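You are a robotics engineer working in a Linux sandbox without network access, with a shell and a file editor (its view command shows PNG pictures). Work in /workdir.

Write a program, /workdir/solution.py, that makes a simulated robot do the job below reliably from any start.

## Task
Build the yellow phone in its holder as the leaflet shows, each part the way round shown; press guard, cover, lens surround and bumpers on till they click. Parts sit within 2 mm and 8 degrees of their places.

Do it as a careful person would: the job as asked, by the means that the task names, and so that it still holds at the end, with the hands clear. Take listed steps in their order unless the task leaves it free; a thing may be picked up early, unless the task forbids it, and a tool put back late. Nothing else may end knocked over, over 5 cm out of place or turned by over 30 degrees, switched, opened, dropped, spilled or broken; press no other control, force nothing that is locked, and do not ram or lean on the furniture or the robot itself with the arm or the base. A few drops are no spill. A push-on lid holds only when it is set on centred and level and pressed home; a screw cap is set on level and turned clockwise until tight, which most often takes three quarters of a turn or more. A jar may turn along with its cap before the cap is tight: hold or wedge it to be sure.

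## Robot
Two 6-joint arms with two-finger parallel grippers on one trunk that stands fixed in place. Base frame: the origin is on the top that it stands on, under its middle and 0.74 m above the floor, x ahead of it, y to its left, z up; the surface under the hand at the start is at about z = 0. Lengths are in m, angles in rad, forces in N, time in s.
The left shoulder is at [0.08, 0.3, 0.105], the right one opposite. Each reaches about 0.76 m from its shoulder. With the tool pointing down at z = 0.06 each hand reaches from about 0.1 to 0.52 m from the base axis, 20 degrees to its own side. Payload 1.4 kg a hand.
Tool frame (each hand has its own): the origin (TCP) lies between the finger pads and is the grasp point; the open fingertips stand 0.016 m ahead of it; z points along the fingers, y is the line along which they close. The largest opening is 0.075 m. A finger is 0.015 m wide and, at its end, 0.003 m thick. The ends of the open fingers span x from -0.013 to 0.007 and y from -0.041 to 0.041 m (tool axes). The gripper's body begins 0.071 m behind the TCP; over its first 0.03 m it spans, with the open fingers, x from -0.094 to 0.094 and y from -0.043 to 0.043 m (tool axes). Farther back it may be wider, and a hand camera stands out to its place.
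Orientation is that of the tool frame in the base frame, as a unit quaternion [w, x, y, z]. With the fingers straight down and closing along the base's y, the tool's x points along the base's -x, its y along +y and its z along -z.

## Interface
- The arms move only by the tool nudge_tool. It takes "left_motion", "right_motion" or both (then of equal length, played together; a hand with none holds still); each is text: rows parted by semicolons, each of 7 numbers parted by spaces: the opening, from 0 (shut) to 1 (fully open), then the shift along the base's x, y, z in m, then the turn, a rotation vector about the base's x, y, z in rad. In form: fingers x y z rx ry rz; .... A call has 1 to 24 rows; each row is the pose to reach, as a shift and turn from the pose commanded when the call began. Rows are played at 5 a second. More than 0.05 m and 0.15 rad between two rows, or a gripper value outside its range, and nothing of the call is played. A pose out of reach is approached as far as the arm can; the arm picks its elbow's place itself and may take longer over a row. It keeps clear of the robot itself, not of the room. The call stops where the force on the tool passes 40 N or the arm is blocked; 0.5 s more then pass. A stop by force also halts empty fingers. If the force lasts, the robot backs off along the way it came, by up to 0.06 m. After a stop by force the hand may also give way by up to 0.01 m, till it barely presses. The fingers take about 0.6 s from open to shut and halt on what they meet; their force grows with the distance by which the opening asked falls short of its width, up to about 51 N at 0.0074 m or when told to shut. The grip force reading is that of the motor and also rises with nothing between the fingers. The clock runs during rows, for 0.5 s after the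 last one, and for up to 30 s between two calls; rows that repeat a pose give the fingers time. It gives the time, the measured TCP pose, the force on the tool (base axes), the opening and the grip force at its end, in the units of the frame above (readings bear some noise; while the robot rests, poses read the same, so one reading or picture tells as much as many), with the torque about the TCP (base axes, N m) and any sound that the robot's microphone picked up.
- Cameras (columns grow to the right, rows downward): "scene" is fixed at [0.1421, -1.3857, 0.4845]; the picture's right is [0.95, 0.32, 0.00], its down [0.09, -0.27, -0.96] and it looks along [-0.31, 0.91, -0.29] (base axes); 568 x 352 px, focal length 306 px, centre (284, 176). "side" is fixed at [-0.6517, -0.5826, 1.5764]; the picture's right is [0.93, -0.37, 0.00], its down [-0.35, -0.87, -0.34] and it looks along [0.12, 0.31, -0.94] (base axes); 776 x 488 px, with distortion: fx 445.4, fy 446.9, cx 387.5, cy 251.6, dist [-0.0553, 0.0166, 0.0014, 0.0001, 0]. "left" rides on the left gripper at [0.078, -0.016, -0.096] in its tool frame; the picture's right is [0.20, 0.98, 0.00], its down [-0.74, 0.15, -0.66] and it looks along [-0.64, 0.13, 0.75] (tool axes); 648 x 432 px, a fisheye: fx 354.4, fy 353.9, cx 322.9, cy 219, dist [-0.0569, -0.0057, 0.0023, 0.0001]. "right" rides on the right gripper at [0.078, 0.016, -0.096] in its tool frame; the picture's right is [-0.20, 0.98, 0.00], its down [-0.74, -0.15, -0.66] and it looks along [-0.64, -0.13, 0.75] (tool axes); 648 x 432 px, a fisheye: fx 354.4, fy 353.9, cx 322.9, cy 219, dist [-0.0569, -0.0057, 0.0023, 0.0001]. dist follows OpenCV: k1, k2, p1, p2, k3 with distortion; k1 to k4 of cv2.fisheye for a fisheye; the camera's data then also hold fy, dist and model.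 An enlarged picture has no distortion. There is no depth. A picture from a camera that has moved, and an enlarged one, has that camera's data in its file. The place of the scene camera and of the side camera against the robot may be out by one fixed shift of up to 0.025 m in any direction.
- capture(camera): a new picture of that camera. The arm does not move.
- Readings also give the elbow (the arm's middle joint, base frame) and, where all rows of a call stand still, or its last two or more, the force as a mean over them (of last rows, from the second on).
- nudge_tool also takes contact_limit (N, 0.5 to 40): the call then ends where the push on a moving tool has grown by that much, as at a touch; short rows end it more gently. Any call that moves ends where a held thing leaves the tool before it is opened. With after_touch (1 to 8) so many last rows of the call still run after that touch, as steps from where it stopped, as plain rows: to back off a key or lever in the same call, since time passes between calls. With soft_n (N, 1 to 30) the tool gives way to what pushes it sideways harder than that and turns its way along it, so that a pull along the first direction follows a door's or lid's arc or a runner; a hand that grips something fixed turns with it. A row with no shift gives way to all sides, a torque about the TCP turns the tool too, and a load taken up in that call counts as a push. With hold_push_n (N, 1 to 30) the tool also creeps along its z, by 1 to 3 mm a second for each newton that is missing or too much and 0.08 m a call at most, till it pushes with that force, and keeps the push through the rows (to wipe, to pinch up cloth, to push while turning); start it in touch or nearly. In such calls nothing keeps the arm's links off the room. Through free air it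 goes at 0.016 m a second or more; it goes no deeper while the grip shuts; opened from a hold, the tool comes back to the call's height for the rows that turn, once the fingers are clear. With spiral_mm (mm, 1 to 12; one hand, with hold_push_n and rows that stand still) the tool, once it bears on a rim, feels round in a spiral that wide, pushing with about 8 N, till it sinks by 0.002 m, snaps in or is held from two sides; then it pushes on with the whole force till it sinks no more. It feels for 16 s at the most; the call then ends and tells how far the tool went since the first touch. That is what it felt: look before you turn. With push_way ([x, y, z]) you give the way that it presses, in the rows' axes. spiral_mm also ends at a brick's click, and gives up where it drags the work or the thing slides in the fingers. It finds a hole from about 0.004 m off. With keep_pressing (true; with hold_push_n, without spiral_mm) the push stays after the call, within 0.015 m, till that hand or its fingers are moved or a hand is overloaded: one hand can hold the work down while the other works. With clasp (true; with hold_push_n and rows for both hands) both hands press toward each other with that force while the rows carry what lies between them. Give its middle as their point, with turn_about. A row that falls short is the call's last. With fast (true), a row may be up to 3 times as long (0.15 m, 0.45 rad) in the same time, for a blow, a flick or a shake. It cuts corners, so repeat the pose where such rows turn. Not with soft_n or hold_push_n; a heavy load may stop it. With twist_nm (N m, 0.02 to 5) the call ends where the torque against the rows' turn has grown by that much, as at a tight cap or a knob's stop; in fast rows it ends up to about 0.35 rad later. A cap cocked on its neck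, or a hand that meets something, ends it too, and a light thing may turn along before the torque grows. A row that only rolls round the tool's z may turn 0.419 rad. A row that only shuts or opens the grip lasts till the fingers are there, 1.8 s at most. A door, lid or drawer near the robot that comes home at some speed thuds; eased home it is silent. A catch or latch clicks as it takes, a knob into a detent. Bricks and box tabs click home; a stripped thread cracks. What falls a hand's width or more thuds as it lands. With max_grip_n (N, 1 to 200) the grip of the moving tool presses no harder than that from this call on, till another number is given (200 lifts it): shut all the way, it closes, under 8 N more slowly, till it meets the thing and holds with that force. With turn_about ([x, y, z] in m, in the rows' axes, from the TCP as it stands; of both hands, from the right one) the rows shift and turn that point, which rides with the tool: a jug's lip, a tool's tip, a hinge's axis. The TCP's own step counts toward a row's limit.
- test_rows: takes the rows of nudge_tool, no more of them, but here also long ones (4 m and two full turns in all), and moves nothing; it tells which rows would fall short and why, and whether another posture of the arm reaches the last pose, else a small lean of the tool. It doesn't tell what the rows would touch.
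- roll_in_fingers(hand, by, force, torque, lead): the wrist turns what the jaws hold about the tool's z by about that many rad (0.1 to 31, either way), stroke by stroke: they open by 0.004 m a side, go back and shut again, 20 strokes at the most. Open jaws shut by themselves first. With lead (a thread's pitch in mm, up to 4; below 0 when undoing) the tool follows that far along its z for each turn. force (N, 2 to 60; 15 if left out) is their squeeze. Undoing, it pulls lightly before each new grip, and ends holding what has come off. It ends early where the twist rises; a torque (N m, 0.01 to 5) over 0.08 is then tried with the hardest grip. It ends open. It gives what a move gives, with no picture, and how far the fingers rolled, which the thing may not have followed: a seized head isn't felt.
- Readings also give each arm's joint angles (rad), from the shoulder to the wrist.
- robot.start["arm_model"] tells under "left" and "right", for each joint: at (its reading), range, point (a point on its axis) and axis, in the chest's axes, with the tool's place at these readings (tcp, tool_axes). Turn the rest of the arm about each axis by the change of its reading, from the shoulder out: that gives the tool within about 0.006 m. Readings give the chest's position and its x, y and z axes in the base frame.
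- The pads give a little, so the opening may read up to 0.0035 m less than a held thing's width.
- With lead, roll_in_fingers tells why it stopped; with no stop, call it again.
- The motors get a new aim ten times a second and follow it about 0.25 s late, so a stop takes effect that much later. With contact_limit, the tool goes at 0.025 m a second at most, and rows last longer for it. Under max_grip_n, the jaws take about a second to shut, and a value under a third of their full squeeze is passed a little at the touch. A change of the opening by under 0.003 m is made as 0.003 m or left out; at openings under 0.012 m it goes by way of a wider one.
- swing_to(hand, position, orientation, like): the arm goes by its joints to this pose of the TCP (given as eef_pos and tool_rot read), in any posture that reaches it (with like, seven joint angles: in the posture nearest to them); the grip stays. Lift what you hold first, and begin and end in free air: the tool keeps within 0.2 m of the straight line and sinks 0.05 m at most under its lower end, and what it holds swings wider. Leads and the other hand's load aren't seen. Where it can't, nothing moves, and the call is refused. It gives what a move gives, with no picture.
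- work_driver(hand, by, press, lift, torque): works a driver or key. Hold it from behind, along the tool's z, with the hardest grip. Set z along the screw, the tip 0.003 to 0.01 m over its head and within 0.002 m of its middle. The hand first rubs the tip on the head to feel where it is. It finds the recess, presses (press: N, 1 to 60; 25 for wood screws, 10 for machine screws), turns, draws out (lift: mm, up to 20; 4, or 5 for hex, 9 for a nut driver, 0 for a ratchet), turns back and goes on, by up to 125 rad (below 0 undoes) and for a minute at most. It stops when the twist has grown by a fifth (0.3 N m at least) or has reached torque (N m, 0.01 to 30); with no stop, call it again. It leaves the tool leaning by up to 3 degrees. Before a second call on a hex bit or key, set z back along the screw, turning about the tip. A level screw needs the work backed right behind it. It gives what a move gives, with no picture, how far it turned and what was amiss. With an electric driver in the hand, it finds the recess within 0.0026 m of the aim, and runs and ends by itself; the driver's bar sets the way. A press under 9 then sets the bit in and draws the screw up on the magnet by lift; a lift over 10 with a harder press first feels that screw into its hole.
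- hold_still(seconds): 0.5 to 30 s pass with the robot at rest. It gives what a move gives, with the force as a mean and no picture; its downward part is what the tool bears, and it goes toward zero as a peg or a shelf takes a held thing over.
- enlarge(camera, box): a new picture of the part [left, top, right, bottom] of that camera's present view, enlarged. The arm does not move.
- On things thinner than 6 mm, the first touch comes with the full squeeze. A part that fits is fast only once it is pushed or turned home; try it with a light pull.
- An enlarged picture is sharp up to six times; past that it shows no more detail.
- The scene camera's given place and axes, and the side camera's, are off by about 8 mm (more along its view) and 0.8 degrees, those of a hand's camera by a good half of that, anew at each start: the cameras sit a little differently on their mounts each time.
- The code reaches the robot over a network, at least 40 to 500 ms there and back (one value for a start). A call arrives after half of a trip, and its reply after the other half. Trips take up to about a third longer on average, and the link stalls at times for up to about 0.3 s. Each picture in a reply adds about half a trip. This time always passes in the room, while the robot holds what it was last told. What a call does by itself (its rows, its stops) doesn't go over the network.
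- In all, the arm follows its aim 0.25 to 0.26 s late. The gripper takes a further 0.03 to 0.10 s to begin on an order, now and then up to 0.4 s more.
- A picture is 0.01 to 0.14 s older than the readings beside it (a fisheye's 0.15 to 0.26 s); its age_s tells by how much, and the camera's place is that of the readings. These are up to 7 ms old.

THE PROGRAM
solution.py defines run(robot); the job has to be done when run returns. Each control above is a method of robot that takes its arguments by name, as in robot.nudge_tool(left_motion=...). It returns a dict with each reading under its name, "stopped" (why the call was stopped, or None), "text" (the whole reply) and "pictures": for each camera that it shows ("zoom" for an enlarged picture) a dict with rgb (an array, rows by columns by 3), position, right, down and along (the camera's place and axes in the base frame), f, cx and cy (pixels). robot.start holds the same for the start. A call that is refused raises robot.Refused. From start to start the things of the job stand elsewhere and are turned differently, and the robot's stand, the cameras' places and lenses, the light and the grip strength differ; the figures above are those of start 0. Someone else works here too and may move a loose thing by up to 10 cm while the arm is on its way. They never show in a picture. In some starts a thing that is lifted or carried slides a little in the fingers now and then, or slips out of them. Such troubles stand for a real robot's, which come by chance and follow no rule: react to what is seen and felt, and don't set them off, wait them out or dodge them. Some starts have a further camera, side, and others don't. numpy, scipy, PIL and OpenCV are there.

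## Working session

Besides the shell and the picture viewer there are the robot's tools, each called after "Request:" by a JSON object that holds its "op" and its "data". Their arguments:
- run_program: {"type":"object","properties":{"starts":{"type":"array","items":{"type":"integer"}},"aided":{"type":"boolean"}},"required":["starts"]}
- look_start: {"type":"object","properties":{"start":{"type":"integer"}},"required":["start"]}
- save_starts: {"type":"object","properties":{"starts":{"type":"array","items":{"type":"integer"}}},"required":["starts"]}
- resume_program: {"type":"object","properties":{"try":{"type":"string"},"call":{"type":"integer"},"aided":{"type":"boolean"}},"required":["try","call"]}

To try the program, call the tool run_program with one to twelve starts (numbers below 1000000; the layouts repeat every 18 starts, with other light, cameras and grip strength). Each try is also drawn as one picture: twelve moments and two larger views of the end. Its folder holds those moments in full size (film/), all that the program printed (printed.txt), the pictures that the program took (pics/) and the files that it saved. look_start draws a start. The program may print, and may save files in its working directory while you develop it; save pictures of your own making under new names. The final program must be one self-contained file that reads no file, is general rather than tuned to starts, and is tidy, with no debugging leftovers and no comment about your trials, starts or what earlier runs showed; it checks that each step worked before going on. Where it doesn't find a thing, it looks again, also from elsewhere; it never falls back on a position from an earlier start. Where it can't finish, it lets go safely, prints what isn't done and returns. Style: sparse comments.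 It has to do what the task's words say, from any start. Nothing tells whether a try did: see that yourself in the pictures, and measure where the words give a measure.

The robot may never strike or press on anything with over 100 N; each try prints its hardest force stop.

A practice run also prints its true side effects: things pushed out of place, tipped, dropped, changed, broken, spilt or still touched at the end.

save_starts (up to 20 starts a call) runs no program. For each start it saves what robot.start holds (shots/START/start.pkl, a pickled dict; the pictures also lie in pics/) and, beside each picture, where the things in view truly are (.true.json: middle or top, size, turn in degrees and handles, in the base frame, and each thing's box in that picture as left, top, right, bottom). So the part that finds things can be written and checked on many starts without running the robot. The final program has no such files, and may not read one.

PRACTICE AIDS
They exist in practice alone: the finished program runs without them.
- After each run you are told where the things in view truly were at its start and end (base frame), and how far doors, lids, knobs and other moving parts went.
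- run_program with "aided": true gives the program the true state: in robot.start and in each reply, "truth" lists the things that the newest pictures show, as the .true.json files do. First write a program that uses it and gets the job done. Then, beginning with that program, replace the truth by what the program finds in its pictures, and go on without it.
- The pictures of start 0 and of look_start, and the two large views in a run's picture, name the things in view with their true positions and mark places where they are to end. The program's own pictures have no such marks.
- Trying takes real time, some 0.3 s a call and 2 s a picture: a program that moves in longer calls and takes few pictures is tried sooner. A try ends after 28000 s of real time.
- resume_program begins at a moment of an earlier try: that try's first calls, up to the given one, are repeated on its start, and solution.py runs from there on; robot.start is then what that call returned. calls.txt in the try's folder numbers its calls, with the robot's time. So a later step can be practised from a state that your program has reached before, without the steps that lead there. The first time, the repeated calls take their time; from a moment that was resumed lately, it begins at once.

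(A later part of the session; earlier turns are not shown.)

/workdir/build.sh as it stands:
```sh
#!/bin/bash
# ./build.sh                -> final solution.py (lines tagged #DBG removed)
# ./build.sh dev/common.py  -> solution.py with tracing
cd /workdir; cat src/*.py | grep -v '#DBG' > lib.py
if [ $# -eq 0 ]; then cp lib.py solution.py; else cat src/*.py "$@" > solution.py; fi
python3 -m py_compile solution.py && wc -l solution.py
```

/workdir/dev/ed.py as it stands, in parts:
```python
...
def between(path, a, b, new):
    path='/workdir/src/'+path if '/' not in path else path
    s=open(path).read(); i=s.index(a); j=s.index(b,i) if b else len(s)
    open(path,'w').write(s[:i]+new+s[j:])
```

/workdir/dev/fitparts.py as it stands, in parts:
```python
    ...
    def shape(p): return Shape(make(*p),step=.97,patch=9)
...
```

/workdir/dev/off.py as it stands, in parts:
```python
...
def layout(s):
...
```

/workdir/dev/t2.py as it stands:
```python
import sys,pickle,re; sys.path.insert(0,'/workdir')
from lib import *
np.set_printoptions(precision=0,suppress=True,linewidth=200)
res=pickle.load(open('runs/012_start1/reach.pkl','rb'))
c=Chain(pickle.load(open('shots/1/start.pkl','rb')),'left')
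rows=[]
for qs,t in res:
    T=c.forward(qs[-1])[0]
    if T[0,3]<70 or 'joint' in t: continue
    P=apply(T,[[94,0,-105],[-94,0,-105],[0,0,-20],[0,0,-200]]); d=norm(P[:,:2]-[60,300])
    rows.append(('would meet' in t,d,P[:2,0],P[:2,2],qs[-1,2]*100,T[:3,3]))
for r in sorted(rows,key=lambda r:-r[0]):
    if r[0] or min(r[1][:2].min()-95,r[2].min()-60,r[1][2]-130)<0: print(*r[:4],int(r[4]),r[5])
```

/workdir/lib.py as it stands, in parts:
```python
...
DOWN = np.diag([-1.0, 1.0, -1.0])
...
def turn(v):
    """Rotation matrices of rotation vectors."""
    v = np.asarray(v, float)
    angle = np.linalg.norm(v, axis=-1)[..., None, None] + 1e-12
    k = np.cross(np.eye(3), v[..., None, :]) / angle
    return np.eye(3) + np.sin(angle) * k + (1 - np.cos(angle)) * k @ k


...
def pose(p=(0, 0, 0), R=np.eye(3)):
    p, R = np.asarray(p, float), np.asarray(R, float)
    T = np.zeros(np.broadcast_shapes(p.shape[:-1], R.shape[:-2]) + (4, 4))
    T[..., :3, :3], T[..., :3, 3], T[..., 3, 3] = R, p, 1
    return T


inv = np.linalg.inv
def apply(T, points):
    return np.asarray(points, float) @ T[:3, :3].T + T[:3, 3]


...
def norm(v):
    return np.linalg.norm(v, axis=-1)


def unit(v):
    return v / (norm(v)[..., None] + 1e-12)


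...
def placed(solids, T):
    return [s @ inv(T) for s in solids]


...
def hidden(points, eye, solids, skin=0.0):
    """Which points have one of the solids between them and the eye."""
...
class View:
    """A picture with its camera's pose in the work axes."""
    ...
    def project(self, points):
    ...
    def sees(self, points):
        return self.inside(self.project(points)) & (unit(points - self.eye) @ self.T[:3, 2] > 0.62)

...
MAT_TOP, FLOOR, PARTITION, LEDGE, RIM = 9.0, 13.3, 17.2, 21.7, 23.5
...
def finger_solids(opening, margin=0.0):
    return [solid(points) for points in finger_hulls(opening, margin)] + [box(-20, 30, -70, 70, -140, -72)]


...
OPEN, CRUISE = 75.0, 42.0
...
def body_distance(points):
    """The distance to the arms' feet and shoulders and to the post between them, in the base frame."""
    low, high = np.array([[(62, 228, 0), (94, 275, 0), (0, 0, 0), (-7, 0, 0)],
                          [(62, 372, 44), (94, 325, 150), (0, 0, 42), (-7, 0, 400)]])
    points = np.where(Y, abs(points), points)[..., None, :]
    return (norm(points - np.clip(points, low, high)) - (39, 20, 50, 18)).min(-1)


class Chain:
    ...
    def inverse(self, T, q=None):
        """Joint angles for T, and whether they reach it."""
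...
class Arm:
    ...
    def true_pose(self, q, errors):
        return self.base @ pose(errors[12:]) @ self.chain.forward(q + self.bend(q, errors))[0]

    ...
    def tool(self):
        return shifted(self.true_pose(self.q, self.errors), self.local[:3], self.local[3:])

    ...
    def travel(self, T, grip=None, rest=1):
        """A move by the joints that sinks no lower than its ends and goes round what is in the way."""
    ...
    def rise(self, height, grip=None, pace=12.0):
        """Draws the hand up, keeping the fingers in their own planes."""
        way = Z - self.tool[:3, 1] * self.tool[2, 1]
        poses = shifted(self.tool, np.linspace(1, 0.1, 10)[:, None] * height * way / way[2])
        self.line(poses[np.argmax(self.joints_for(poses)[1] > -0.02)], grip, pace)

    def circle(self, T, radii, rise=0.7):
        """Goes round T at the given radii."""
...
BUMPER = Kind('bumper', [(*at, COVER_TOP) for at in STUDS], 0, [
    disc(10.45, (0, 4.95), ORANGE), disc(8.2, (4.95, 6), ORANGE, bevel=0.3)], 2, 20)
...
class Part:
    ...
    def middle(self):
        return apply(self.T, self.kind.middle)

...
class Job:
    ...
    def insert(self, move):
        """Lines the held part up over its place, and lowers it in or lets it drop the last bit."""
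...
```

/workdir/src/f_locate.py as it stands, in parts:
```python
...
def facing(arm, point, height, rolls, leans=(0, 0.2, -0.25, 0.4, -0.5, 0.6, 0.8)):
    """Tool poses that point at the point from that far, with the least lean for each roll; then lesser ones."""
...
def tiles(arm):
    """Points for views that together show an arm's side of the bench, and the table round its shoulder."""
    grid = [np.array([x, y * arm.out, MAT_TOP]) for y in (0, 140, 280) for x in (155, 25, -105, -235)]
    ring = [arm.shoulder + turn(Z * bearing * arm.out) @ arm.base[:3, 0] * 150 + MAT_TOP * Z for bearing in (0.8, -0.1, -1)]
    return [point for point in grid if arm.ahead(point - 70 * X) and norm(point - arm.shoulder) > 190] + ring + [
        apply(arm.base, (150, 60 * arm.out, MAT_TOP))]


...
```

```bash
cd /workdir && cat src/k_work.py; cat dev/common.py
```

```text
class Job:
    """Both arms and what they know of the bench."""

    def __init__(self, robot):
        self.bench = Bench()
        self.arms = [Arm(robot, side, self.bench.fixed) for side in ('left', 'right')]
        self.refuted = []

    @property
    def clicked(self):
        return any(arm.clicked for arm in self.arms)

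    def go(self, arm, T, grip=None):
        """Rises, crosses over and comes down to T, with the other arm out of the way."""
        for other in self.arms:
            if other is not arm:
                park(other)
        step = gap(T, arm.tool)
        if norm(step[:2]) > 6 or norm(step[3:]) > 0.1:
            if arm.tool[2, 3] < CRUISE - 3:
                arm.rise(CRUISE - arm.tool[2, 3])
            arm.travel(shifted(T, max(CRUISE - T[2, 3], 0) * Z), grip, rest=0)
        if not arm.line(T, grip, pace=10, rest=1):
            arm.bar(T)

    def nearest(self, point):
        return sorted(self.arms, key=lambda arm: norm(point - arm.shoulder) + 60 * arm.parked)

    def face(self, point, height, rolls, arms=None):
        """Brings a hand to look at a point; gives its arm, or None."""
        for arm in arms or self.nearest(point):
            for T in facing(arm, point, height, rolls):
                try:
                    self.go(arm, T, OPEN)
                    return arm
                except Trouble:
                    continue
        return None

    def look(self, arm, point, radius, rough, *without):
        """An enlarged view round a point. What it shows of the phone or the mat corrects the hand's pose."""
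        view = arm.look(point, radius)
        others = self.bench.solids(point, 2 * radius, *without)
        if arm.load:
            others += placed(arm.load.part.kind.shape.solids, arm.tool @ arm.load.hold)
        covered = any(part.seated and part.kind is COVER for part in self.bench.parts)
        doubt, reaches = ([3, 3, 2.5] + [0.5 * DEG] * 3, (7, 4, 2, 1, 0.5)) if rough else (
            [1, 1, 1] + [0.2 * DEG] * 3, (2, 1, 0.5))
        trust = (1, 0, 0) if OUTER.covers(point[None])[0] and radius < 100 else (1, 0.3, 0.6)
        fit = arm.fit_rig(view, doubt, reaches, trust, covered, others)
        trace('  rig %.2f' % fit.support, fit.count, gap(fit.T, arm.tool)[:3], gap(fit.T, arm.tool)[3:] / DEG, 'sd', np.sqrt(np.diag(fit.covariance))[:3])  #DBG
        arm.height_known = fit.count > 30 and fit.support > 0.4 and fit.covariance[2, 2] < 0.25
        if fit.count > 30 and fit.support > 0.4:
            if rough and fit.count > 80 and len(arm.sightings) < 30:
                arm.note_sighting(fit)
            arm.local = gap(fit.T, arm.true_pose(arm.q, arm.errors))
        view.T = arm.camera
        return view

    def adopt(self, found):
        """Takes the best finds for the parts that are not yet known."""
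        for part in by_worth(found):
            if self.bench.lacks(part.kind) and not any(overlap(part, other) for other in self.bench.parts) and not any(
                    other.kind is part.kind and overlap(part, other) for other in self.refuted):
                self.bench.add(part)
                trace('  adopt', describe(part))  #DBG

    def survey(self):
        """Finds the phone with both hands, then the leaflet and the parts."""
        for arm in self.arms:
            park(arm)
        views = []
        for arm, other in zip(self.arms, self.arms[::-1]):
            park(other)
            settle_in(arm)
            for point in tiles(arm):
                if not any(norm(point - seen) < 1 for _, seen, _ in views) and self.face(point, 150, (0, 1.3, -1.3), [arm]):
                    views.append((arm, point, self.look(arm, point, 110, True)))
                    log('tile', arm, views[-1][2], P=point)  #DBG
        foot = find_leaflet([view for _, _, view in views])
        trace('leaflet', foot is not None and foot[:2, 3])  #DBG
        if foot is not None:
            self.bench.add_leaflet(foot)
        for thorough in (False, True):
            kinds = [kind for kind in KINDS if self.bench.lacks(kind)]
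            self.adopt([part for arm, point, view in views if kinds
                        for part in sift(Sight(view, arm, self.bench), kinds, point, (340, 340), thorough)
                        if thorough or part.sure])

    def search(self, kind, near):
        """Looks for a part, first near a point and then ever farther from it."""
        found = []
        points = np.unique(tiles(self.arms[0]) + tiles(self.arms[1]), axis=0) + np.array([30, 50, 0]) * (len(self.refuted) % 3 - 1)
        for point in [np.r_[near[:2], MAT_TOP]] + sorted(points, key=lambda point: norm(point - near)):
            rolls = np.roll((0, 1.3, -1.3), len(self.refuted))
            if arm := self.face(point, 150, rolls):
                sight = Sight(self.look(arm, point, 110, True), arm, self.bench)
                found += [part for part in sift(sight, [kind], point, (340, 340), True)
                          if not any(other.kind is kind and overlap(part, other) for other in self.refuted)]
                log('search', arm, sight.view, P=point, parts=found[-3:])  #DBG
                if any(part.sure for part in found):
                    break
        self.adopt(by_worth(found)[:1] if any(part.sure for part in found) else found)
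        if not found:
            self.refuted.clear()

    def inspect(self, part):
        """Has a close look at a part, from more sides if in doubt. Gives it as it truly lies, or None."""
        kind, point = part.kind, part.middle
        self.bench.parts.remove(part)
        rivals = [other for other in KINDS if 0.6 < other.radius / kind.radius < 1.6 and (
            self.bench.lacks(other) or any(known.kind is other and not known.sure for known in self.bench.parts))]
        sights, guesses, best = [], [], None
        for rolls in ((0, 0.7, -0.7), (1.3, 1.8, 0.7), (-1.3, -1.8, -0.7)):
            if arm := self.face(point, 55, rolls):
                sights.append(Sight(self.look(arm, point, max(60, kind.radius + 20), True), arm, self.bench))
                guesses += sights[-1].examine(rivals, part)[:6]
                best = next(iter(by_worth(agreed(sights, guesses) if sights[1:] else guesses)), None)
                trace('  inspect', describe(best))  #DBG
                log('inspect', arm, sights[-1].view, parts=[best])  #DBG
                if not best or best.worth < 0 or plain(best, sights):
                    break
        if best and best.kind is BUMPER:
            sight = max(sights, key=lambda sight: abs(sight.facing(best)))
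            if sight.closed_end_shows(best) != (sight.facing(best) > 0):
                best.T = sights[-1].laid(BUMPER, BUMPER.twins(best.T)[0]).T
        if best and best.support > 0.4 and best.share > min(0, 0.7 - best.support):
            if not self.bench.lacks(best.kind):
                self.bench.parts.remove(min((known for known in self.bench.parts if known.kind is best.kind and not known.seated),
                                            key=lambda known: known.worth))
            self.bench.add(best)
            if best.kind is kind:
                return best
        self.refuted.append(part)
        return None

    def feel_ground(self, arm, T):
        """Learns the hand's height by touching what lies under the open fingers at T."""
        relief, tips = self.bench.relief(), hand_points(arm.opening - 0.6, arm.opening, 0)
        for depth in range(5, 14, 4):
            arm.line(shifted(T, (relief.lift(T, tips) - depth) * Z), pace=2, rest=1)
            if arm.read[2, 3] - arm.aim[2, 3] > 3:
                trace('  ground', relief.lift(arm.tool, tips))  #DBG
                arm.local[2] += np.clip(relief.lift(arm.tool, tips), -4, 4)
                return

    def track(self, arm, move, rough):
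        """Finds the part anew from the hand that is about to take it."""
        part = move.part
        sight = Sight(self.look(arm, part.middle, max(60, part.kind.radius + 15), rough, part), arm, self.bench, [part])
        shift, spin = (3, 4) if rough else (1.5, 2)
        doubt = doubt_in(pose(), (shift, shift, 0.05), (0.1, 0.1, spin)) if part.flat else doubt_in(
            pose(), (shift, shift, 0.5), [spin] * 3)
        seen = sight.follow(part, 2 * shift, doubt)
        trace('  track', describe(seen), gap(seen.T, part.T)[:3], gap(seen.T, part.T)[3:] / DEG)  #DBG
        log('track', arm, sight.view, parts=[seen])  #DBG
        if seen.support < 0.35 or seen.share < -0.55 or seen.T[:3, 2] @ part.T[:3, 2] < 0.7:
            raise Trouble(f'the {part.kind.name} is not as it was')
        part.T = seen.T
        return part.T @ inv(move.hold)

    def pick(self, move):
        arm, part = move.arm, move.part
        tool = part.T @ inv(move.hold)
        up = unit(Z - tool[:3, 1] * tool[2, 1])
        self.go(arm, shifted(tool, 18 * up), move.opening)
        tool, between = self.track(arm, move, True), False
        for _ in range(5):
            if not between:
                arm.line(shifted(tool, (part.kind.size[2] + 5) * up), pace=4)
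                arm.settle(shifted(tool, (part.kind.size[2] + 5) * up), 1)
                tool = self.track(arm, move, False)
                if not arm.line(tool, pace=3):
                    arm.bar(tool)
                if part.flat and not arm.height_known and part.bottom < 1:
                    self.feel_ground(arm, tool)
            between = arm.settle(tool, 0.6, 0.35, min(2 + (move.opening - move.width) / 4, 4))
            tool = self.track(arm, move, False)
            miss = gap(tool, arm.tool)[:3] @ tool[:3, :3]
            trace('  miss', miss)  #DBG
            if (abs(miss) < (1.2, 1, 0.6 if part.kind.chunky else 0.45)).all():
                break
        # Rubber is met gently, lest it shoot out of the fingers.
        grip, force = (7, 5) if part.kind is BUMPER else (0, 18)
        arm.fingers(grip, max_grip_n=force)
        arm.fingers(0)
        trace('  held', arm.opening, move.width)  #DBG
        if not -(4.5 if part.kind is BUMPER else 2.2) < arm.opening - move.width < 1.2:
            arm.barred.append(tool)
            raise Trouble(f'the fingers did not get hold of the {part.kind.name}')
        # The pads have centred the part and squared it to themselves.
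        hold = inv(arm.tool) @ part.T
        way = hold[:3, :3] @ move.hold[1, :3]
        hold = shifted(hold, spin=np.cross(way, Y) * (Z + X if part.kind.symmetry else X))
        move.hold = shifted(hold, -apply(hold, part.kind.body.z[1] / 2 * Z)[1] * Y)
        arm.load = move
        self.bench.parts.remove(part)
        arm.rise(8, pace=4)

    def shove(self, part, planner):
        """Pushes a part along the ground with one finger."""
        arm = min(self.arms, key=lambda arm: norm(part.middle - arm.shoulder))
        park(arm)
        for (start, end), opening in planner.shoves(arm, part)[:100]:
            inward = unit((arm.shoulder - start[:3, 3]) * (1, 1, 0))
            above = shifted(start, CRUISE * Z)
            if arm.allows(shifted(np.array([shifted(above, -70 * inward), above, start, end]), 3 * inward), opening):
                break
        else:
            raise Trouble(f'no way to take the {part.kind.name}')
        trace('===== shove', arm.side, start[:3, 3], end[:3, 3], start[:3, 2], opening)  #DBG
        move = Move(arm, part, inv(start) @ part.T, 0, opening, None, 0)
        self.go(arm, shifted(start, 20 * Z), opening)
        off = gap(self.track(arm, move, True), start)[:3] * (1, 1, 0)
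        arm.settle(shifted(start, off + (part.kind.size[2] + 5) * Z), 1)
        self.feel_ground(arm, shifted(start, off))
        arm.line(shifted(start, off + 0.5 * Z), pace=3, rest=1)
        arm.line(shifted(end, off + 0.5 * Z), pace=4, rest=1)
        part.T = shifted(part.T, end[:3, 3] - start[:3, 3])
        arm.line(shifted(arm.tool, 3 * unit(start[:3, 3] - end[:3, 3])), pace=4)
        arm.rise(15, pace=5)

    def in_hand(self, arm, move, view, prior, rough):
        """The hold as the view shows it."""
        part, tool = Part(move.part.kind, arm.tool @ move.hold), arm.tool
        sight = Sight(view, arm, self.bench)
        if rough:
            seen = sight.follow(part, 4, doubt_in(tool, (1.5, 0.3, 1.5), (0.5, 6, 0.7)), tool[:3, 1])
            slide = gap(seen.T, part.T)
            if norm(slide[:3]) > 1.2 or norm(slide[3:]) > 3 * DEG:
                prior = inv(tool) @ seen.T
            trace('  slide', describe(seen), slide[:3], slide[3:] / DEG)  #DBG
            part = seen
        seen = sight.judge(part.kind, part.T, doubt_in(tool, (0.4, 0.25, 0.25), (0.3, 0.6, 0.6)), (1, 0.6, 0.4), tool @ prior)
        move.hold = inv(tool) @ seen.T
        trace('  in hand', describe(seen), gap(move.hold, prior)[:3], gap(move.hold, prior)[3:] / DEG)  #DBG
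        log('in hand', arm, view, parts=[seen])  #DBG
        return prior

    def let_go(self, arm):
        """Opens just enough. Fingers that jam on something would lift it, so they try again higher up."""
        move, opening = arm.load, min(arm.load.width + 2.6, OPEN)
        for _ in range(4):
            move.part.T, arm.load = arm.tool @ move.hold, None
            arm.fingers(opening, max_grip_n=200)
            arm.fingers(opening)
            if arm.opening > opening - 0.8:
                break
            trace('  JAMMED', arm.opening, opening)  #DBG
            arm.fingers(0)
            arm.rise(2, pace=1)
        self.bench.parts.append(move.part)
        arm.rise(14, pace=3)

    def stage(self, move):
        """Sets the held part down on the mat."""
        arm, relief = move.arm, self.bench.relief()
        self.go(arm, shifted(move.goal @ inv(move.hold), 10 * Z))
        view = self.look(arm, arm.tool[:3, 3], 65, True)
        self.in_hand(arm, move, view, move.hold, True)
        goal = move.goal if tilt_of(move.goal @ inv(move.hold)) > 139 * DEG else arm.tool @ move.hold
        tool = goal @ inv(move.hold)
        points = np.vstack([move.outline, hand_points(move.width, move.width + 3, 0)])
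        tool = shifted(tool, relief.lift(tool, points) * Z)
        arm.settle(shifted(tool, 2 * Z), 1)
        arm.line(shifted(tool, -1.2 * Z), pace=1, rest=1)
        self.let_go(arm)

    def line_up(self, move, prior, height, rough=False):
        """Looks at the held part and gives its miss from the pose at that height over its goal."""
        arm, goal = move.arm, move.goal
        view = self.look(arm, goal[:3, 3] + 5 * Z, view_radius(move.part.kind, goal), rough)
        prior[:] = self.in_hand(arm, move, view, prior, rough)
        miss = gap(shifted(goal, height * Z), arm.tool @ move.hold)
        trace('  miss', miss[:3], miss[3:] / DEG)  #DBG
        return norm(miss[:2]) + abs(miss[5]) * move.part.kind.radius / 2, -miss[2]

    def insert(self, move):
        """Lines the held part up over its place, and lowers it in or lets it drop the last bit."""
        arm, kind, relief, prior = move.arm, move.part.kind, self.bench.relief(), move.hold.copy()

        def at(height):
            return shifted(move.goal @ inv(move.hold), height * Z)

        high = max(kind.mouth, move.clear(relief)) + 2.5
        self.go(arm, at(high + 3))
        self.line_up(move, prior, high + 3, True)
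        caught = True
        for k in range(7):
            low = max(kind.mouth, move.drop(relief)) + 0.8
            if caught and high > low + 3:
                for _ in range(3):
                    arm.settle(at(high), 0.5)
                    if self.line_up(move, prior, high)[0] < 0.6:
                        break
                arm.line(at(low), pace=2)
            arm.settle(at(low), 0.35, 0.45)
            aside, above = self.line_up(move, prior, low)
            caught = above > 1.3
            trace('  down %.1f/%.1f/%.1f' % (high, low, above))  #DBG
            if aside < 0.36 + 0.07 * k and above < 0.7 + 0.1 * k:
                break
        drop = move.drop(relief)
        trace('  drop', drop, 'mouth', kind.mouth)  #DBG
        if drop < kind.mouth - 0.5:
            arm.circle(at(drop - 1.5), np.r_[0, 1, 2, 2.5, np.linspace(3, 0, 12)], 0.15)
            if drop > 0.5:
                arm.circle(at(drop + 0.3), np.linspace(2, 0, 8))
        self.let_go(arm)

    def touch(self, arm, top, height):
        """Comes down lightly on something; if the hand strays on the way, again with that made up for."""
        aim = top
        for k in range(3):
            if k:
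                trace('  STRAY', gap(arm.tool, top)[:2])  #DBG
                aim = shifted(aim, 0.8 * gap(top, arm.tool)[:3] * (1, 1, 0))
                arm.rise(height + 4, pace=4)
            arm.settle(shifted(aim, height * Z), 0.7)
            arm.line(shifted(aim, -5 * Z), pace=2, rest=1)
            if norm(gap(top, arm.tool)[:2]) < 2.2:
                break

    def push(self, arm, top, most):
        """Presses ever harder, keeping the hand from tipping, till it clicks."""
        lean = np.zeros(3)
        for depth in range(13, 100, 7):
            if self.clicked or arm.force[2] > most or not arm.line(shifted(top, -depth * Z, lean), pace=3, rest=1):
                break
            lean += gap(top, arm.tool)[3:]
        arm.line(shifted(top, -4 * Z), pace=8, rest=1)

    def seat(self, part):
        """Presses a part home, rubbing it about if it sits too high, and checks that it is in."""
        kind, goal = part.kind, nearest_place(part)
        point, radius = goal[:3, 3] + 3 * Z, view_radius(part.kind, goal)
        part.T = goal
        options = [(*pressing_pose(arm, part, self.bench.relief(), self.bench.relief(part)), arm) for arm in self.arms]
        _, top, opening, arm = min(options, key=lambda option: option[0])
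        if top is None:
            raise Trouble(f'no way to press the {kind.name}')
        if arm.parked:
            self.go(arm, shifted(top, 20 * Z), OPEN)
        for rub in (0, 4, 6):
            sight = Sight(self.look(arm, point, radius, not arm.local.any(), part), arm, self.bench, [part])
            seen = sight.follow(Part(kind, shifted(goal, kind.clicks * Z)), 3, doubt_in(goal, (1.5, 1.5, 0.7), (4, 4, 4)))
            off = gap(seen.T, goal)
            trace('  left', describe(seen), off[:3], off[3:] / DEG)  #DBG
            log('left', arm, sight.view, parts=[seen])  #DBG
            if seen.support < 0.3 or not lies_at(seen, goal):
                break
            self.go(arm, shifted(top, 9 * Z), opening)
            self.look(arm, point, radius, True)
            if rub:
                self.touch(arm, shifted(top, off[:3] * (1, 1, 0)), 5 + kind.clicks)
                arm.circle(shifted(top, -3 * Z), np.r_[0, 1, 2, 3, [rub] * 6, np.linspace(rub, 0, 12)], 0)
                arm.rise(8, pace=4)
            self.touch(arm, top, 3 + kind.clicks)
            if kind.clicks:
                self.push(arm, top, kind.push)
                part.seated = self.clicked
                trace('  pressed', rub, '0', self.clicked, arm.side)  #DBG
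            else:
                self.look(arm, point, radius, False)
                heights = heights_over(part, arm.tool)
                part.seated = heights.min() < 1.1 and heights.max() > -1.1 and off[2] < 2 and norm(off[3:5]) < 5.5 * DEG
                trace('  pressed', rub, 'high %.2f %.2f' % (heights.min(), heights.max()), gap(arm.tool, top)[:2])  #DBG
            arm.rise(16, pace=5)
            if part.seated:
                return
            arm.fingers(OPEN)
            if not kind.clicks and heights.max() < -1.4:
                self.bench.parts.remove(part)
                self.refuted.append(part)
                raise Trouble(f'the {kind.name} is not where it seemed to be')
        part.T = seen.T if seen.support > 0.3 else goal
        raise Trouble(f'the {kind.name} did not go home')

    def free_hands(self):
        """Sets down what a hand still holds, and lifts it clear."""
        for arm in self.arms:
            if arm.load:
                part = arm.load.part
                spot = min(free_spots([arm], part.kind, self.bench.relief()), key=lambda spot: norm(spot - arm.tool[:3, 3]))
                arm.load.goal = pose(spot + 5 * Z, (arm.tool @ arm.load.hold)[:3, :3])
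                self.stage(arm.load)
            elif not arm.parked and arm.tool[2, 3] < CRUISE - 3:
                arm.fingers(max(arm.grip, min(arm.opening + 4, OPEN)) if arm.opening > 3 else arm.grip, max_grip_n=200)
                arm.rise(CRUISE - arm.tool[2, 3], pace=6)

    def install(self, kind, place):
        near, coaxed = place[:3, 3], False
        for arm in self.arms:
            arm.clicked, arm.barred = False, []
        for _ in range(16):
            try:
                self.free_hands()
                loose = [part for part in self.bench.parts if part.kind is kind and not part.seated]
                if not loose:
                    self.search(kind, near)
                    continue
                part = min(loose, key=lambda part: norm(part.middle - place[:3, 3]))
                near = part.middle
                if not (part := self.inspect(part)):
                    continue
                planner = Planner(self.arms, self.bench, part, place)
                move = planner.plan(part)
                if lies_at(part, place) and not (move and coaxed):
                    coaxed = True
                    return self.seat(part)
                if not move:
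                    for arm in self.arms:
                        arm.barred.clear()
                    self.shove(part, planner)
                    continue
                trace('=====', kind.name, move.arm.side, 'final' if move.final else 'relay', 'cost %.1f' % move.cost, 'hold', move.hold[:3, 3], 'tilts', 180 - tilt_of(part.T @ inv(move.hold)) / DEG, 180 - tilt_of(move.goal @ inv(move.hold)) / DEG, move.width, move.opening, move.goal[:3, 3])  #DBG
                self.pick(move)
                self.arms[0].clicked = self.arms[1].clicked = coaxed = False
                if not move.final:
                    self.stage(move)
                    continue
                self.insert(move)
                coaxed = True
                return self.seat(part)
            except Slipped as trouble:
                print(f'{kind.name}: it slipped out of the fingers')
                trace('!!! slipped')  #DBG
                fallen = trouble.args[0]
                fallen.T = shifted(fallen.T, self.bench.relief().lift(fallen.T, kind.hull) * Z)
                self.bench.parts.append(fallen)
            except Trouble as trouble:
                print(f'{kind.name}: {trouble}')
                trace('!!!', trouble)  #DBG
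        raise Trouble(f'the {kind.name} is not in its place')


def nearest_place(part):
    """Of the poses that are right for a part, the one nearest to its own."""
    places = [T for place in part.kind.places for T in part.kind.alike(place)]
    return min(places, key=lambda T: norm(gap(T, part.T) * (1, 1, 1, 10, 10, 10)))


def lies_at(part, place):
    """Whether a part is so near its place that a finger can coax it in."""
    offs = gap(part.kind.alike(place), part.T)
    return norm(offs[0, :2]) < 5 and norm(offs[:, 3:]).min() < 25 * DEG


def heights_over(part, tool):
    """How far the shut fingers stand over a part, were they a little off to this side or that."""
    relief = Relief()
    relief.add(part)
    return -relief.lift(shifted(tool, 0.7 * np.array([X, Y, -X, -Y])), hand_points(-0.6, 0, 0))


def view_radius(kind, goal):
    """Wide enough to show the part and the nearer end of the phone."""
    return max(45, kind.radius + 15, 92 - abs(goal[1, 3]))


def run(robot):
    job = Job(robot)
    steps = [(kind, place) for kind in KINDS for place in kind.places]
    try:
        job.survey()
        while steps:
            job.install(*steps[0])
            steps.pop(0)
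    except (Trouble, robot.Refused) as trouble:
        print(f'Gave up: {trouble}. Not built in:', ', '.join(kind.name for kind, _ in steps))
    for step in (job.free_hands, *(partial(park, arm) for arm in job.arms)):
        try:
            step()
        except (Trouble, robot.Refused) as trouble:
            print(trouble)


import pickle, time, traceback
np.set_printoptions(precision=2, suppress=True, linewidth=220)
TRACE = open('trace.txt', 'w'); LOGF = open('log.pkl', 'wb'); COUNT = [0, 0]; T0 = time.time()
def trace(*a):
    print(*a, file=TRACE, flush=True)
def describe(p):
    if p is None: return 'none'
    return '%s %s t%.0f y%.0f w%.0f sh%.2f su%.2f' % (p.kind.name, p.middle.round(1), tilt_of(p.T) / DEG, np.arctan2(p.T[1, 0], p.T[0, 0]) / DEG, p.worth, p.share, p.support)
def log(tag, arm, view, parts=(), **kw):
    jpg = cv2.imencode('.png', view.rgb, [cv2.IMWRITE_PNG_COMPRESSION, 1])[1]
    bench = JOB[0].bench
    pickle.dump(dict(tag=tag, side=arm.side, png=jpg, cam=(dict(f=view.f[0], fy=view.f[1], cx=view.centre[0] + .5, cy=view.centre[1] + .5, dist=view.dist), view.T),
                     tool=view.T @ inv(arm.mount(arm.errors)), opening=arm.opening, parts=[(p.kind.name, p.T) for p in parts if p], balance=np.median(arm.balance, 0),
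                     bench=[(p.kind.name, p.T, p.seated) for p in bench.parts], stands=bench.stands, leaflet=bench.leaflet, robot=bench.robot, **kw), LOGF); LOGF.flush()
    trace('  [pic %d %s]' % (COUNT[0], tag)); COUNT[0] += 1
_play = Arm.play
def _traced_play(self, path, grip=None, **options):
    whole = 'slip'
    try:
        whole = _play(self, path, grip, **options)
        return whole
    finally:
        off = gap(path[-1], self.read)
        extra = [l for l in self.reply['text'].split('\n') if l and not l.startswith(('left_', 'right_', 'chest', 'clock', 'left joints', 'right joints', 'stops so far'))]
        trace('.%.0f' % self.reply['clock'], self.side[0], len(path), options or '', self.tool[:3, 3].round(1), 'off', off[:3].round(1), (off[3:] / DEG).round(1), 'F', self.force, 'op %.1f' % self.opening,
              '' if whole is True else 'BROKEN', extra or '')
Arm.play = _traced_play
JOB = []
_init = Job.__init__
def _job_init(self, robot):
    _init(self, robot); JOB.append(self)
Job.__init__ = _job_init
_run = run
def run(robot):
    try:
        _run(robot)
    except Exception:
        trace(traceback.format_exc()); raise
    finally:
        import resource; trace('END real %.0f s, cpu %.0f s, %d MB' % (time.time() - T0, time.process_time(), resource.getrusage(0).ru_maxrss / 1024))
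```

```bash
cd /workdir && grep -n -A4 "def ahead" /tmp/solution_030.py; cat dev/off.py; cat dev/t33.py; cat dev/h.py; cat dev/ed.py; cat /tmp/t2.py
```

```text
619:    def ahead(self, points):
620-        """Which points lie in front of the robot's own body."""
621-        points = apply(inv(self.base), points)[..., :2]
622-        return (points[..., 0] > 105) & (norm(abs(points) - abs(self.chain.points[0, :2])) > 75)
623-
import sys,pickle,glob,time; sys.path.insert(0,'/workdir')
from lib import *
np.set_printoptions(precision=2,suppress=True,linewidth=200)
ORDER=KINDS+[BUMPER]*3
NAMES={'logic':LOGIC,'blue camera':BLUE,'large':LARGE,'earpiece':EARPIECE,'selfie':SELFIE,'port':PORT,'loudsp':SPEAKER,'motor':MOTOR,'guard':GUARD,'battery':BATTERY,'back cover':COVER,'surround':SURROUND,'bumper':BUMPER}
def truth(d):
    T=pickle.load(open(d+'/truth.pkl','rb')); F=np.array(T['yellow phone frame']['centre'])*(1000,1000,0); out=[]
    for t in T.values():
        for k,kind in NAMES.items():
            if k in t['name'] and 'centre' in t and t['centre'][2]>0:
                c=np.array(t['centre'])*1000-F; z=t['foot_top_z'][0]*1000
                out.append((kind,pose((c[0],c[1],z),turn(Z*(t['yaw']+90)*DEG)),t['tilt'],c))
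    return out
import json,types
def layout(s):
    T={}
    for f in glob.glob(f'shots/{s}/pics/*.true.json'):
        for t in json.load(open(f))['things']:
            if 'centre' in t: T[t['name']+str(t['centre'])]=t
    for f in glob.glob(f'runs/013_start{s}/truth.pkl'):
        for t in pickle.load(open(f,'rb')).values():
            if 'centre' in t: T[t['name']+str(t['centre'])]=t
    for t in T.values():
        for k,o in (('logic',(80,135)),('guard',(80,205)),('back cover',(110,0)),('port',(-5,-170)),('frame',(0,0))):
            if k in t['name']: F=np.r_[np.array(t['centre'][:2])*1000-o,0]
    bench=Bench(); foot=pose((200,0,0))
    for t in T.values():
        c=np.array(t['centre'])*1000-F
        if 'leaflet' in t['name']: foot=pose((c[0]-96.5,c[1],0))
        for k,kind in NAMES.items():
            if k in t['name']:
                z=t['foot_top_z'][0]*1000; P=Part(kind,pose((c[0],c[1],z),turn(Z*(t['yaw']+90)*DEG))); P.tilt=t['tilt']
                if t['tilt']>3:
                    R=turn(Z*(t['yaw']+90)*DEG)@turn(X*t['tilt']*DEG); P.T=pose(c-R[:,2]*kind.size[2]/2,R); P.T[2,3]+=max(z,0)-P.bottom
                bench.parts.append(P)
                if z>14: bench.add_stand(P)
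    bench.add_leaflet(foot); bench.foot=foot
    robot=types.SimpleNamespace(start=pickle.load(open(f'shots/{s}/start.pkl','rb')))
    arms=[Arm(robot,x,bench.fixed) for x in ('left','right')]
    for a in arms: a.base=pose(-F)
    bench.robot=pose(-F)
    return bench,arms,F
import sys; sys.path[:0]=['/workdir','/workdir/dev']
from h import *
import off
ims=[]
for run in sys.argv[1:]:
    s=int(run.split('start')[1]); _,arms,F=off.layout(s%18)
    f=open(glob.glob('runs/'+run+'*')[0]+'/log.pkl','rb'); L=[]
    while True:
        e=pickle.load(f)
        if e['tag']!='tile': break
        L.append(e)
    G=np.stack(np.mgrid[40:600:4,-460:460:4,5:6],-1)[:,:,0].astype(float); P=(G-F).reshape(-1,3); best=np.zeros(len(P)); n=np.zeros(len(P))
    for e in L:
        v=view_of(e); a=FakeArm(e)
        ok=v.sees(P)&(abs(P-e['P'])[:,:2].max(1)<170)&~hidden(P,v.eye,a.hand_solids(e['tool'],3))
        r=ok*(1/norm(P-v.eye))*354; best=np.maximum(best,r); n+=ok&(r>1.0)
    im=cv2.applyColorMap((np.clip(best/2,0,1)*255).astype(np.uint8).reshape(G.shape[:2]),cv2.COLORMAP_JET); im[best.reshape(G.shape[:2])==0]=0
    im=cv2.resize(im,None,fx=3,fy=3,interpolation=0)
    def px(x,y): return int((y+460)*.75),int((x-40)*.75)
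    for e in L: cv2.circle(im,px(*(e['P']+F)[:2]),3,(255,255,255),-1)
    cv2.rectangle(im,px(F[0]-150,F[1]-250),px(F[0]+170,F[1]+250),(255,255,255))
    for y in (-300,300): cv2.rectangle(im,px(24,y-100),px(96,y+100),(255,255,255))
    ims.append(im)
cv2.imwrite('pics/a.jpg',np.vstack([np.hstack(ims[:2]),np.hstack(ims[2:4])]))
import sys; sys.path[:0]=['/workdir','/workdir/dev']
from v import *
import time
np.set_printoptions(precision=2,suppress=True,linewidth=200)
class FakeArm:
    def __init__(s,e):
        s.opening=e['opening']; s.errors=None; s.balance=[e['balance']]*3; s._m=inv(e['tool'])@e['cam'][1]; s.tool=e['tool']
    def mount(s,_): return s._m
    def ahead(s,p): return p[...,0]>-255
    hand_solids=Arm.hand_solids; hand_hulls=Arm.hand_hulls
def bench_of(e):
    b=Bench(); b.robot=e.get('robot',pose((-370,0,0))); b.leaflet=e['leaflet']; b.stands=list(e['stands'])
    for st in b.stands: b.fixed.paint(st,STAND)
    for n,T,seated in e['bench']:
        p=Part(K[n],T); p.seated=seated; b.parts.append(p)
    return b
def part_of(e,i=0): return Part(K[e['parts'][i][0]],e['parts'][i][1])
def sight_of(e):
    b=bench_of(e); wo=[]
    if e['parts'] and e['tag']!='tile':
        p=part_of(e); wo=[q for q in b.parts if q.kind is p.kind and norm(q.middle-p.middle)<8]
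    return Sight(view_of(e),FakeArm(e),b,wo)
def describe(p):
    if p is None: return 'none'
    return '%s %s t%.0f y%.0f w%.0f sh%.2f su%.2f' % (p.kind.name[:7], p.middle.round(1), tilt_of(p.T) / DEG, np.arctan2(p.T[1, 0], p.T[0, 0]) / DEG, p.worth, p.share, p.support)
import types, json
def arms_of(s,bench):
    import off
    _,arms,F=off.layout(s%18)
    for a in arms: a.relief=bench.fixed
    return arms
def full_bench(e):
    b=bench_of(e)
    if b.leaflet is not None:
        a,c=b.leaflet[0],b.leaflet[1]; d=unit(c-a)
        b.add_leaflet(pose((a+c)/2,turn(Z*(np.arctan2(d[1],d[0])-np.pi/2))))
    return b
def mdesc(m):
    if not m: return 'none'
    return '%s %s c%.1f t%.0f/%.0f hold %s open %.1f goal %s'%(m.arm.side[0],'F' if m.final else 'r',m.cost,180-tilt_of(m.part.T@inv(m.hold))/DEG,180-tilt_of(m.goal@inv(m.hold))/DEG,m.hold[:3,3].round(1),m.opening,m.goal[:3,3].round())
def sub(path, old, new, count=1):
    path='/workdir/src/'+path if '/' not in path else path
    s=open(path).read()
    assert old in s, (path, old[:70])
    open(path,'w').write(s.replace(old,new,count))
def between(path, a, b, new):
    path='/workdir/src/'+path if '/' not in path else path
    s=open(path).read(); i=s.index(a); j=s.index(b,i) if b else len(s)
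    open(path,'w').write(s[:i]+new+s[j:])
import sys; sys.path[:0]=['/workdir','/workdir/dev']
from h import *
L=load('033_start108'); ims=[]
for i in (156,157,158,159,160,161):
    e=L[i]; e['bench']=[b for b in e['bench'] if b[0]!='cover']; s=Sight(view_of(e),FakeArm(e),bench_of(e)); t=time.time()
    f=by_worth(sift(s,[COVER],e.get('P',np.zeros(3)),(340,340),True))
    print(i,'%.1fs'%(time.time()-t),[describe(p) for p in f[:2]])
    ims.append(overlay(s.view,[(p.kind,p.T,(0,255,0)) for p in f[:1]],None,None,500,str(i)))
sheet(ims,3)
L=load('033_start125')
for i in (110,236,237,238):
    e=L[i]; s=Sight(view_of(e),FakeArm(e),bench_of(e)); t=time.time()
    f=s.examine([MOTOR],Part(MOTOR,pose((-181.8,141.4,0),turn(Z*124*DEG))))
    print(i,'%.1fs'%(time.time()-t),[describe(p) for p in f[:3]])
```

```bash
cd /workdir && cat > /tmp/t4.py <<'E'
import sys; sys.path[:0]=['/workdir','/workdir/dev']
from h import *
import off
im=np.full((640,1000,3),255,np.uint8); im2=im.copy()
def px(x,y): return int(500-y),int(600-x)
for s in range(18):
    b,arms,F=off.layout(s)
    print(s,F[:2].round(),[ (p.kind.name[:4],*(p.middle+F)[:2].round().astype(int)) for p in b.parts if abs(p.middle[0]-10)>160 or abs(p.middle[1])>250])
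    for p in b.parts:
        c=p.middle+F; col=(0,120,255) if p.kind is BUMPER else (0,0,0) if p.kind.chunky else (0,160,0)
        cv2.circle(im,px(*c[:2]),3,col,-1); cv2.circle(im2,px(*(p.middle[:2]+(320,0))),3,col,-1)
for y in (-300,300): cv2.rectangle(im,px(24,y-100),px(96,y+100),(255,0,0))
cv2.rectangle(im2,px(170,-250),px(490,250),(255,0,0))
cv2.imwrite('pics/a.jpg',np.vstack([im,im2]))
E
python3 /tmp/t4.py | sed 's/np.int64//g'
```

```text
0 [370. -10.] [('self', (530), (277)), ('bump', (238), (-299))]
1 [270.  40.] [('larg', (400), (332))]
2 [370. -10.] [('blue', (442), (282)), ('bump', (252), (-298))]
3 [370. -60.] [('blue', (464), (228)), ('bump', (268), (-319)), ('bump', (306), (-360))]
4 [320.  40.] [('larg', (449), (305)), ('blue', (404), (347)), ('self', (503), (114))]
5 [370. -10.] [('bump', (277), (-274))]
6 [370. -10.] [('larg', (569), (222)), ('blue', (420), (248)), ('earp', (183), (38)), ('bump', (207), (-178)), ('bump', (149), (-238))]
7 [370.  90.] [('bump', (312), (-240))]
8 [320.  90.] [('larg', (500), (223)), ('blue', (506), (265))]
9 [370. -60.] [('blue', (380), (234)), ('bump', (270), (-349))]
10 [270. -60.] []
11 [370. -10.] [('blue', (556), (-53)), ('bump', (267), (-285))]
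12 [370.  40.] [('bump', (275), (-238)), ('earp', (213), (79)), ('bump', (211), (-249)), ('bump', (204), (-90))]
13 [370. -10.] [('blue', (434), (253))]
14 [320. -10.] [('larg', (398), (255)), ('loud', (500), (-158)), ('bump', (248), (-281)), ('bump', (269), (-315)), ('earp', (163), (-40))]
15 [370.  90.] [('blue', (378), (345)), ('bump', (321), (-190)), ('bump', (224), (-203)), ('vibr', (213), (19)), ('earp', (184), (143))]
16 [ 370. -110.] [('larg', (544), (-142)), ('blue', (562), (-109)), ('bump', (127), (72)), ('bump', (138), (-241))]
17 [370.  90.] [('blue', (454), (369)), ('bump', (255), (-175))]
```

View /workdir/pics/a.jpg

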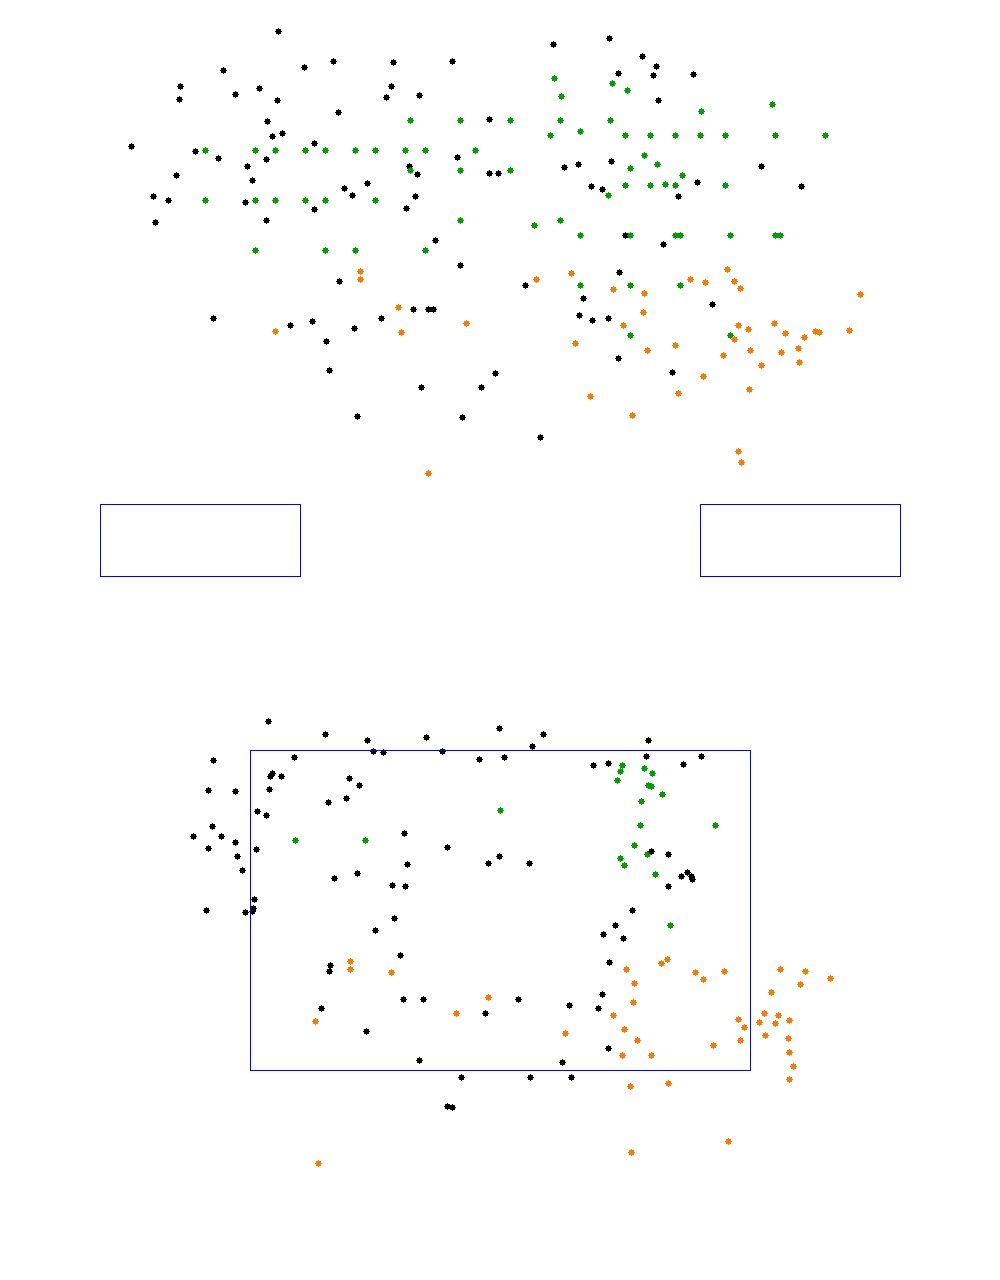

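```bash
cd /workdir && cat > /tmp/e1.py <<'E'
import sys; sys.path.insert(0,'/workdir/dev')
from ed import *
between('f_locate.py','def tiles(arm):','def settle_in', '''def tiles(arm, robot):
    """Points and rolls for views that together show an arm's side of the bench, and the table round its foot."""
    grid = [np.array([x, y * arm.out, MAT_TOP]) for y in (0, 140, 280) for x in (155, 25, -105, -235)]
    grid = [(point, 0) for point in grid if apply(inv(robot), point)[0] > 175 and norm(point - arm.shoulder) > 190]
    ring = [(165, 410, 0), (215, 290, 0), (150, 310, 1.5), (150, 270, -1.5), (140, 175, 0), (150, 60, 0)]
    return grid + [(apply(robot, (x, y * arm.out, MAT_TOP)), roll * arm.out) for x, y, roll in ring]


def park(arm):
    if not arm.parked:
        if arm.tool[2, 3] < 70:
            arm.rise(80 - arm.tool[2, 3], pace=25)
        aside = pose((270, 440 * arm.out, 135), turn(Z * 0.6 * arm.out) @ turn(-0.2 * Y) @ DOWN)
        arm.travel(arm.true_pose(arm.chain.inverse(aside)[0], arm.errors), OPEN, rest=0)
        arm.parked = True


''')
E
python3 /tmp/e1.py && ./build.sh && cat > dev/t34.py <<'E'
import sys; sys.path[:0]=['/workdir','/workdir/dev']
from h import *
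import off
ims=[]
for s in map(int,sys.argv[1:]):
    b,arms,F=off.layout(s)
    G=np.stack(np.mgrid[40:600:4,-460:460:4,5:6],-1)[:,:,0].astype(float); P=(G-F).reshape(-1,3); best=np.zeros(len(P)); pts=[]
    for a in arms:
        for point,roll in tiles(a,b.robot):
            T=next(facing(a,point,150,(roll,roll+1.3,roll-1.3) if not roll else (roll,0.7*roll)),None)
            if T is None: print(s,a.side,(point+F).round(),roll,'none'); continue
            if (point+F)[0]<220 and s==int(sys.argv[1]): print(s,a.side,(point+F).round(),roll,(T[:3,3]+F).round(),T[:3,2],T[:3,0])
            v=View(dict(a.lens,rgb=np.zeros((432,648,3))),T@a.lens_pose); size=np.array([648,432])
            half=np.clip(110*v.f[0]/norm(point-v.eye),54,200); mid=np.clip(v.project(point),half,size-half)
            ok=v.sees(P)&(abs(v.project(P)-mid).max(1)<half-6)&(abs(P-point)[:,:2].max(1)<170)&~hidden(P,v.eye,placed(finger_solids(OPEN,3),T))
            i=np.flatnonzero(ok); ray=P[i,None]+(v.eye-P[i,None])*np.linspace(0.02,0.6,12)[:,None]
            ok[i]=(body_distance(ray+F)>-3).all(1)
            best=np.maximum(best,ok*354/norm(P-v.eye)*np.sqrt(unit(v.eye-P)[:,2])); pts.append(point)
    im=cv2.applyColorMap((np.clip(best/2,0,1)*255).astype(np.uint8).reshape(G.shape[:2]),cv2.COLORMAP_JET); im[best.reshape(G.shape[:2])==0]=0
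    im=cv2.resize(im,None,fx=3,fy=3,interpolation=0)
    def px(x,y): return int((y+460)*.75),int((x-40)*.75)
    for p in pts: cv2.circle(im,px(*(p+F)[:2]),3,(255,255,255),-1)
    cv2.rectangle(im,px(F[0]-150,F[1]-250),px(F[0]+170,F[1]+250),(255,255,255))
    for y in (-300,300): cv2.rectangle(im,px(24,y-100),px(96,y+100),(255,255,255))
    ims.append(im)
cv2.imwrite('pics/a.jpg',np.vstack([np.hstack(ims[:2]),np.hstack(ims[2:4])]))
E
python3 dev/t34.py 9 1 4 16
```

```text
2161 solution.py
9 left [165. 410.   9.] 0 [125. 368. 147.] [ 0.27  0.28 -0.92] [-0.64 -0.67 -0.39]
9 left [215. 290.   9.] 0 [157. 294. 147.] [ 0.39 -0.03 -0.92] [-0.92  0.06 -0.39]
9 left [150. 310.   9.] 1.5 [192. 315.  77.] [-0.25 -0.03 -0.97] [ 0.04 -1.    0.02]
9 left [150. 270.   9.] -1.5 [190. 257.  77.] [-0.23  0.08 -0.97] [0.25 0.97 0.02]
9 left [140. 175.   9.] 0 [109. 224. 147.] [ 0.21 -0.33 -0.92] [-0.5   0.78 -0.39]
9 left [150.  60.   9.] 0 [140.  88. 156.] [ 0.07 -0.19 -0.98] [-0.34  0.92 -0.2 ]
9 right [ 165. -410.    9.] 0 [ 125. -368.  147.] [ 0.27 -0.28 -0.92] [-0.64  0.67 -0.39]
9 right [ 215. -290.    9.] 0 [ 157. -294.  147.] [ 0.39  0.02 -0.92] [-0.92 -0.06 -0.39]
9 right [ 150. -310.    9.] -1.5 [ 192. -315.   77.] [-0.25  0.03 -0.97] [0.04 1.   0.02]
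9 right [ 150. -270.    9.] 1.5 [ 190. -257.   77.] [-0.23 -0.08 -0.97] [ 0.25 -0.97  0.02]
9 right [ 140. -175.    9.] 0 [ 109. -224.  147.] [ 0.21  0.33 -0.92] [-0.5  -0.78 -0.39]
9 right [150. -60.   9.] 0 [140. -88. 156.] [ 0.07  0.19 -0.98] [-0.34 -0.92 -0.2 ]
```

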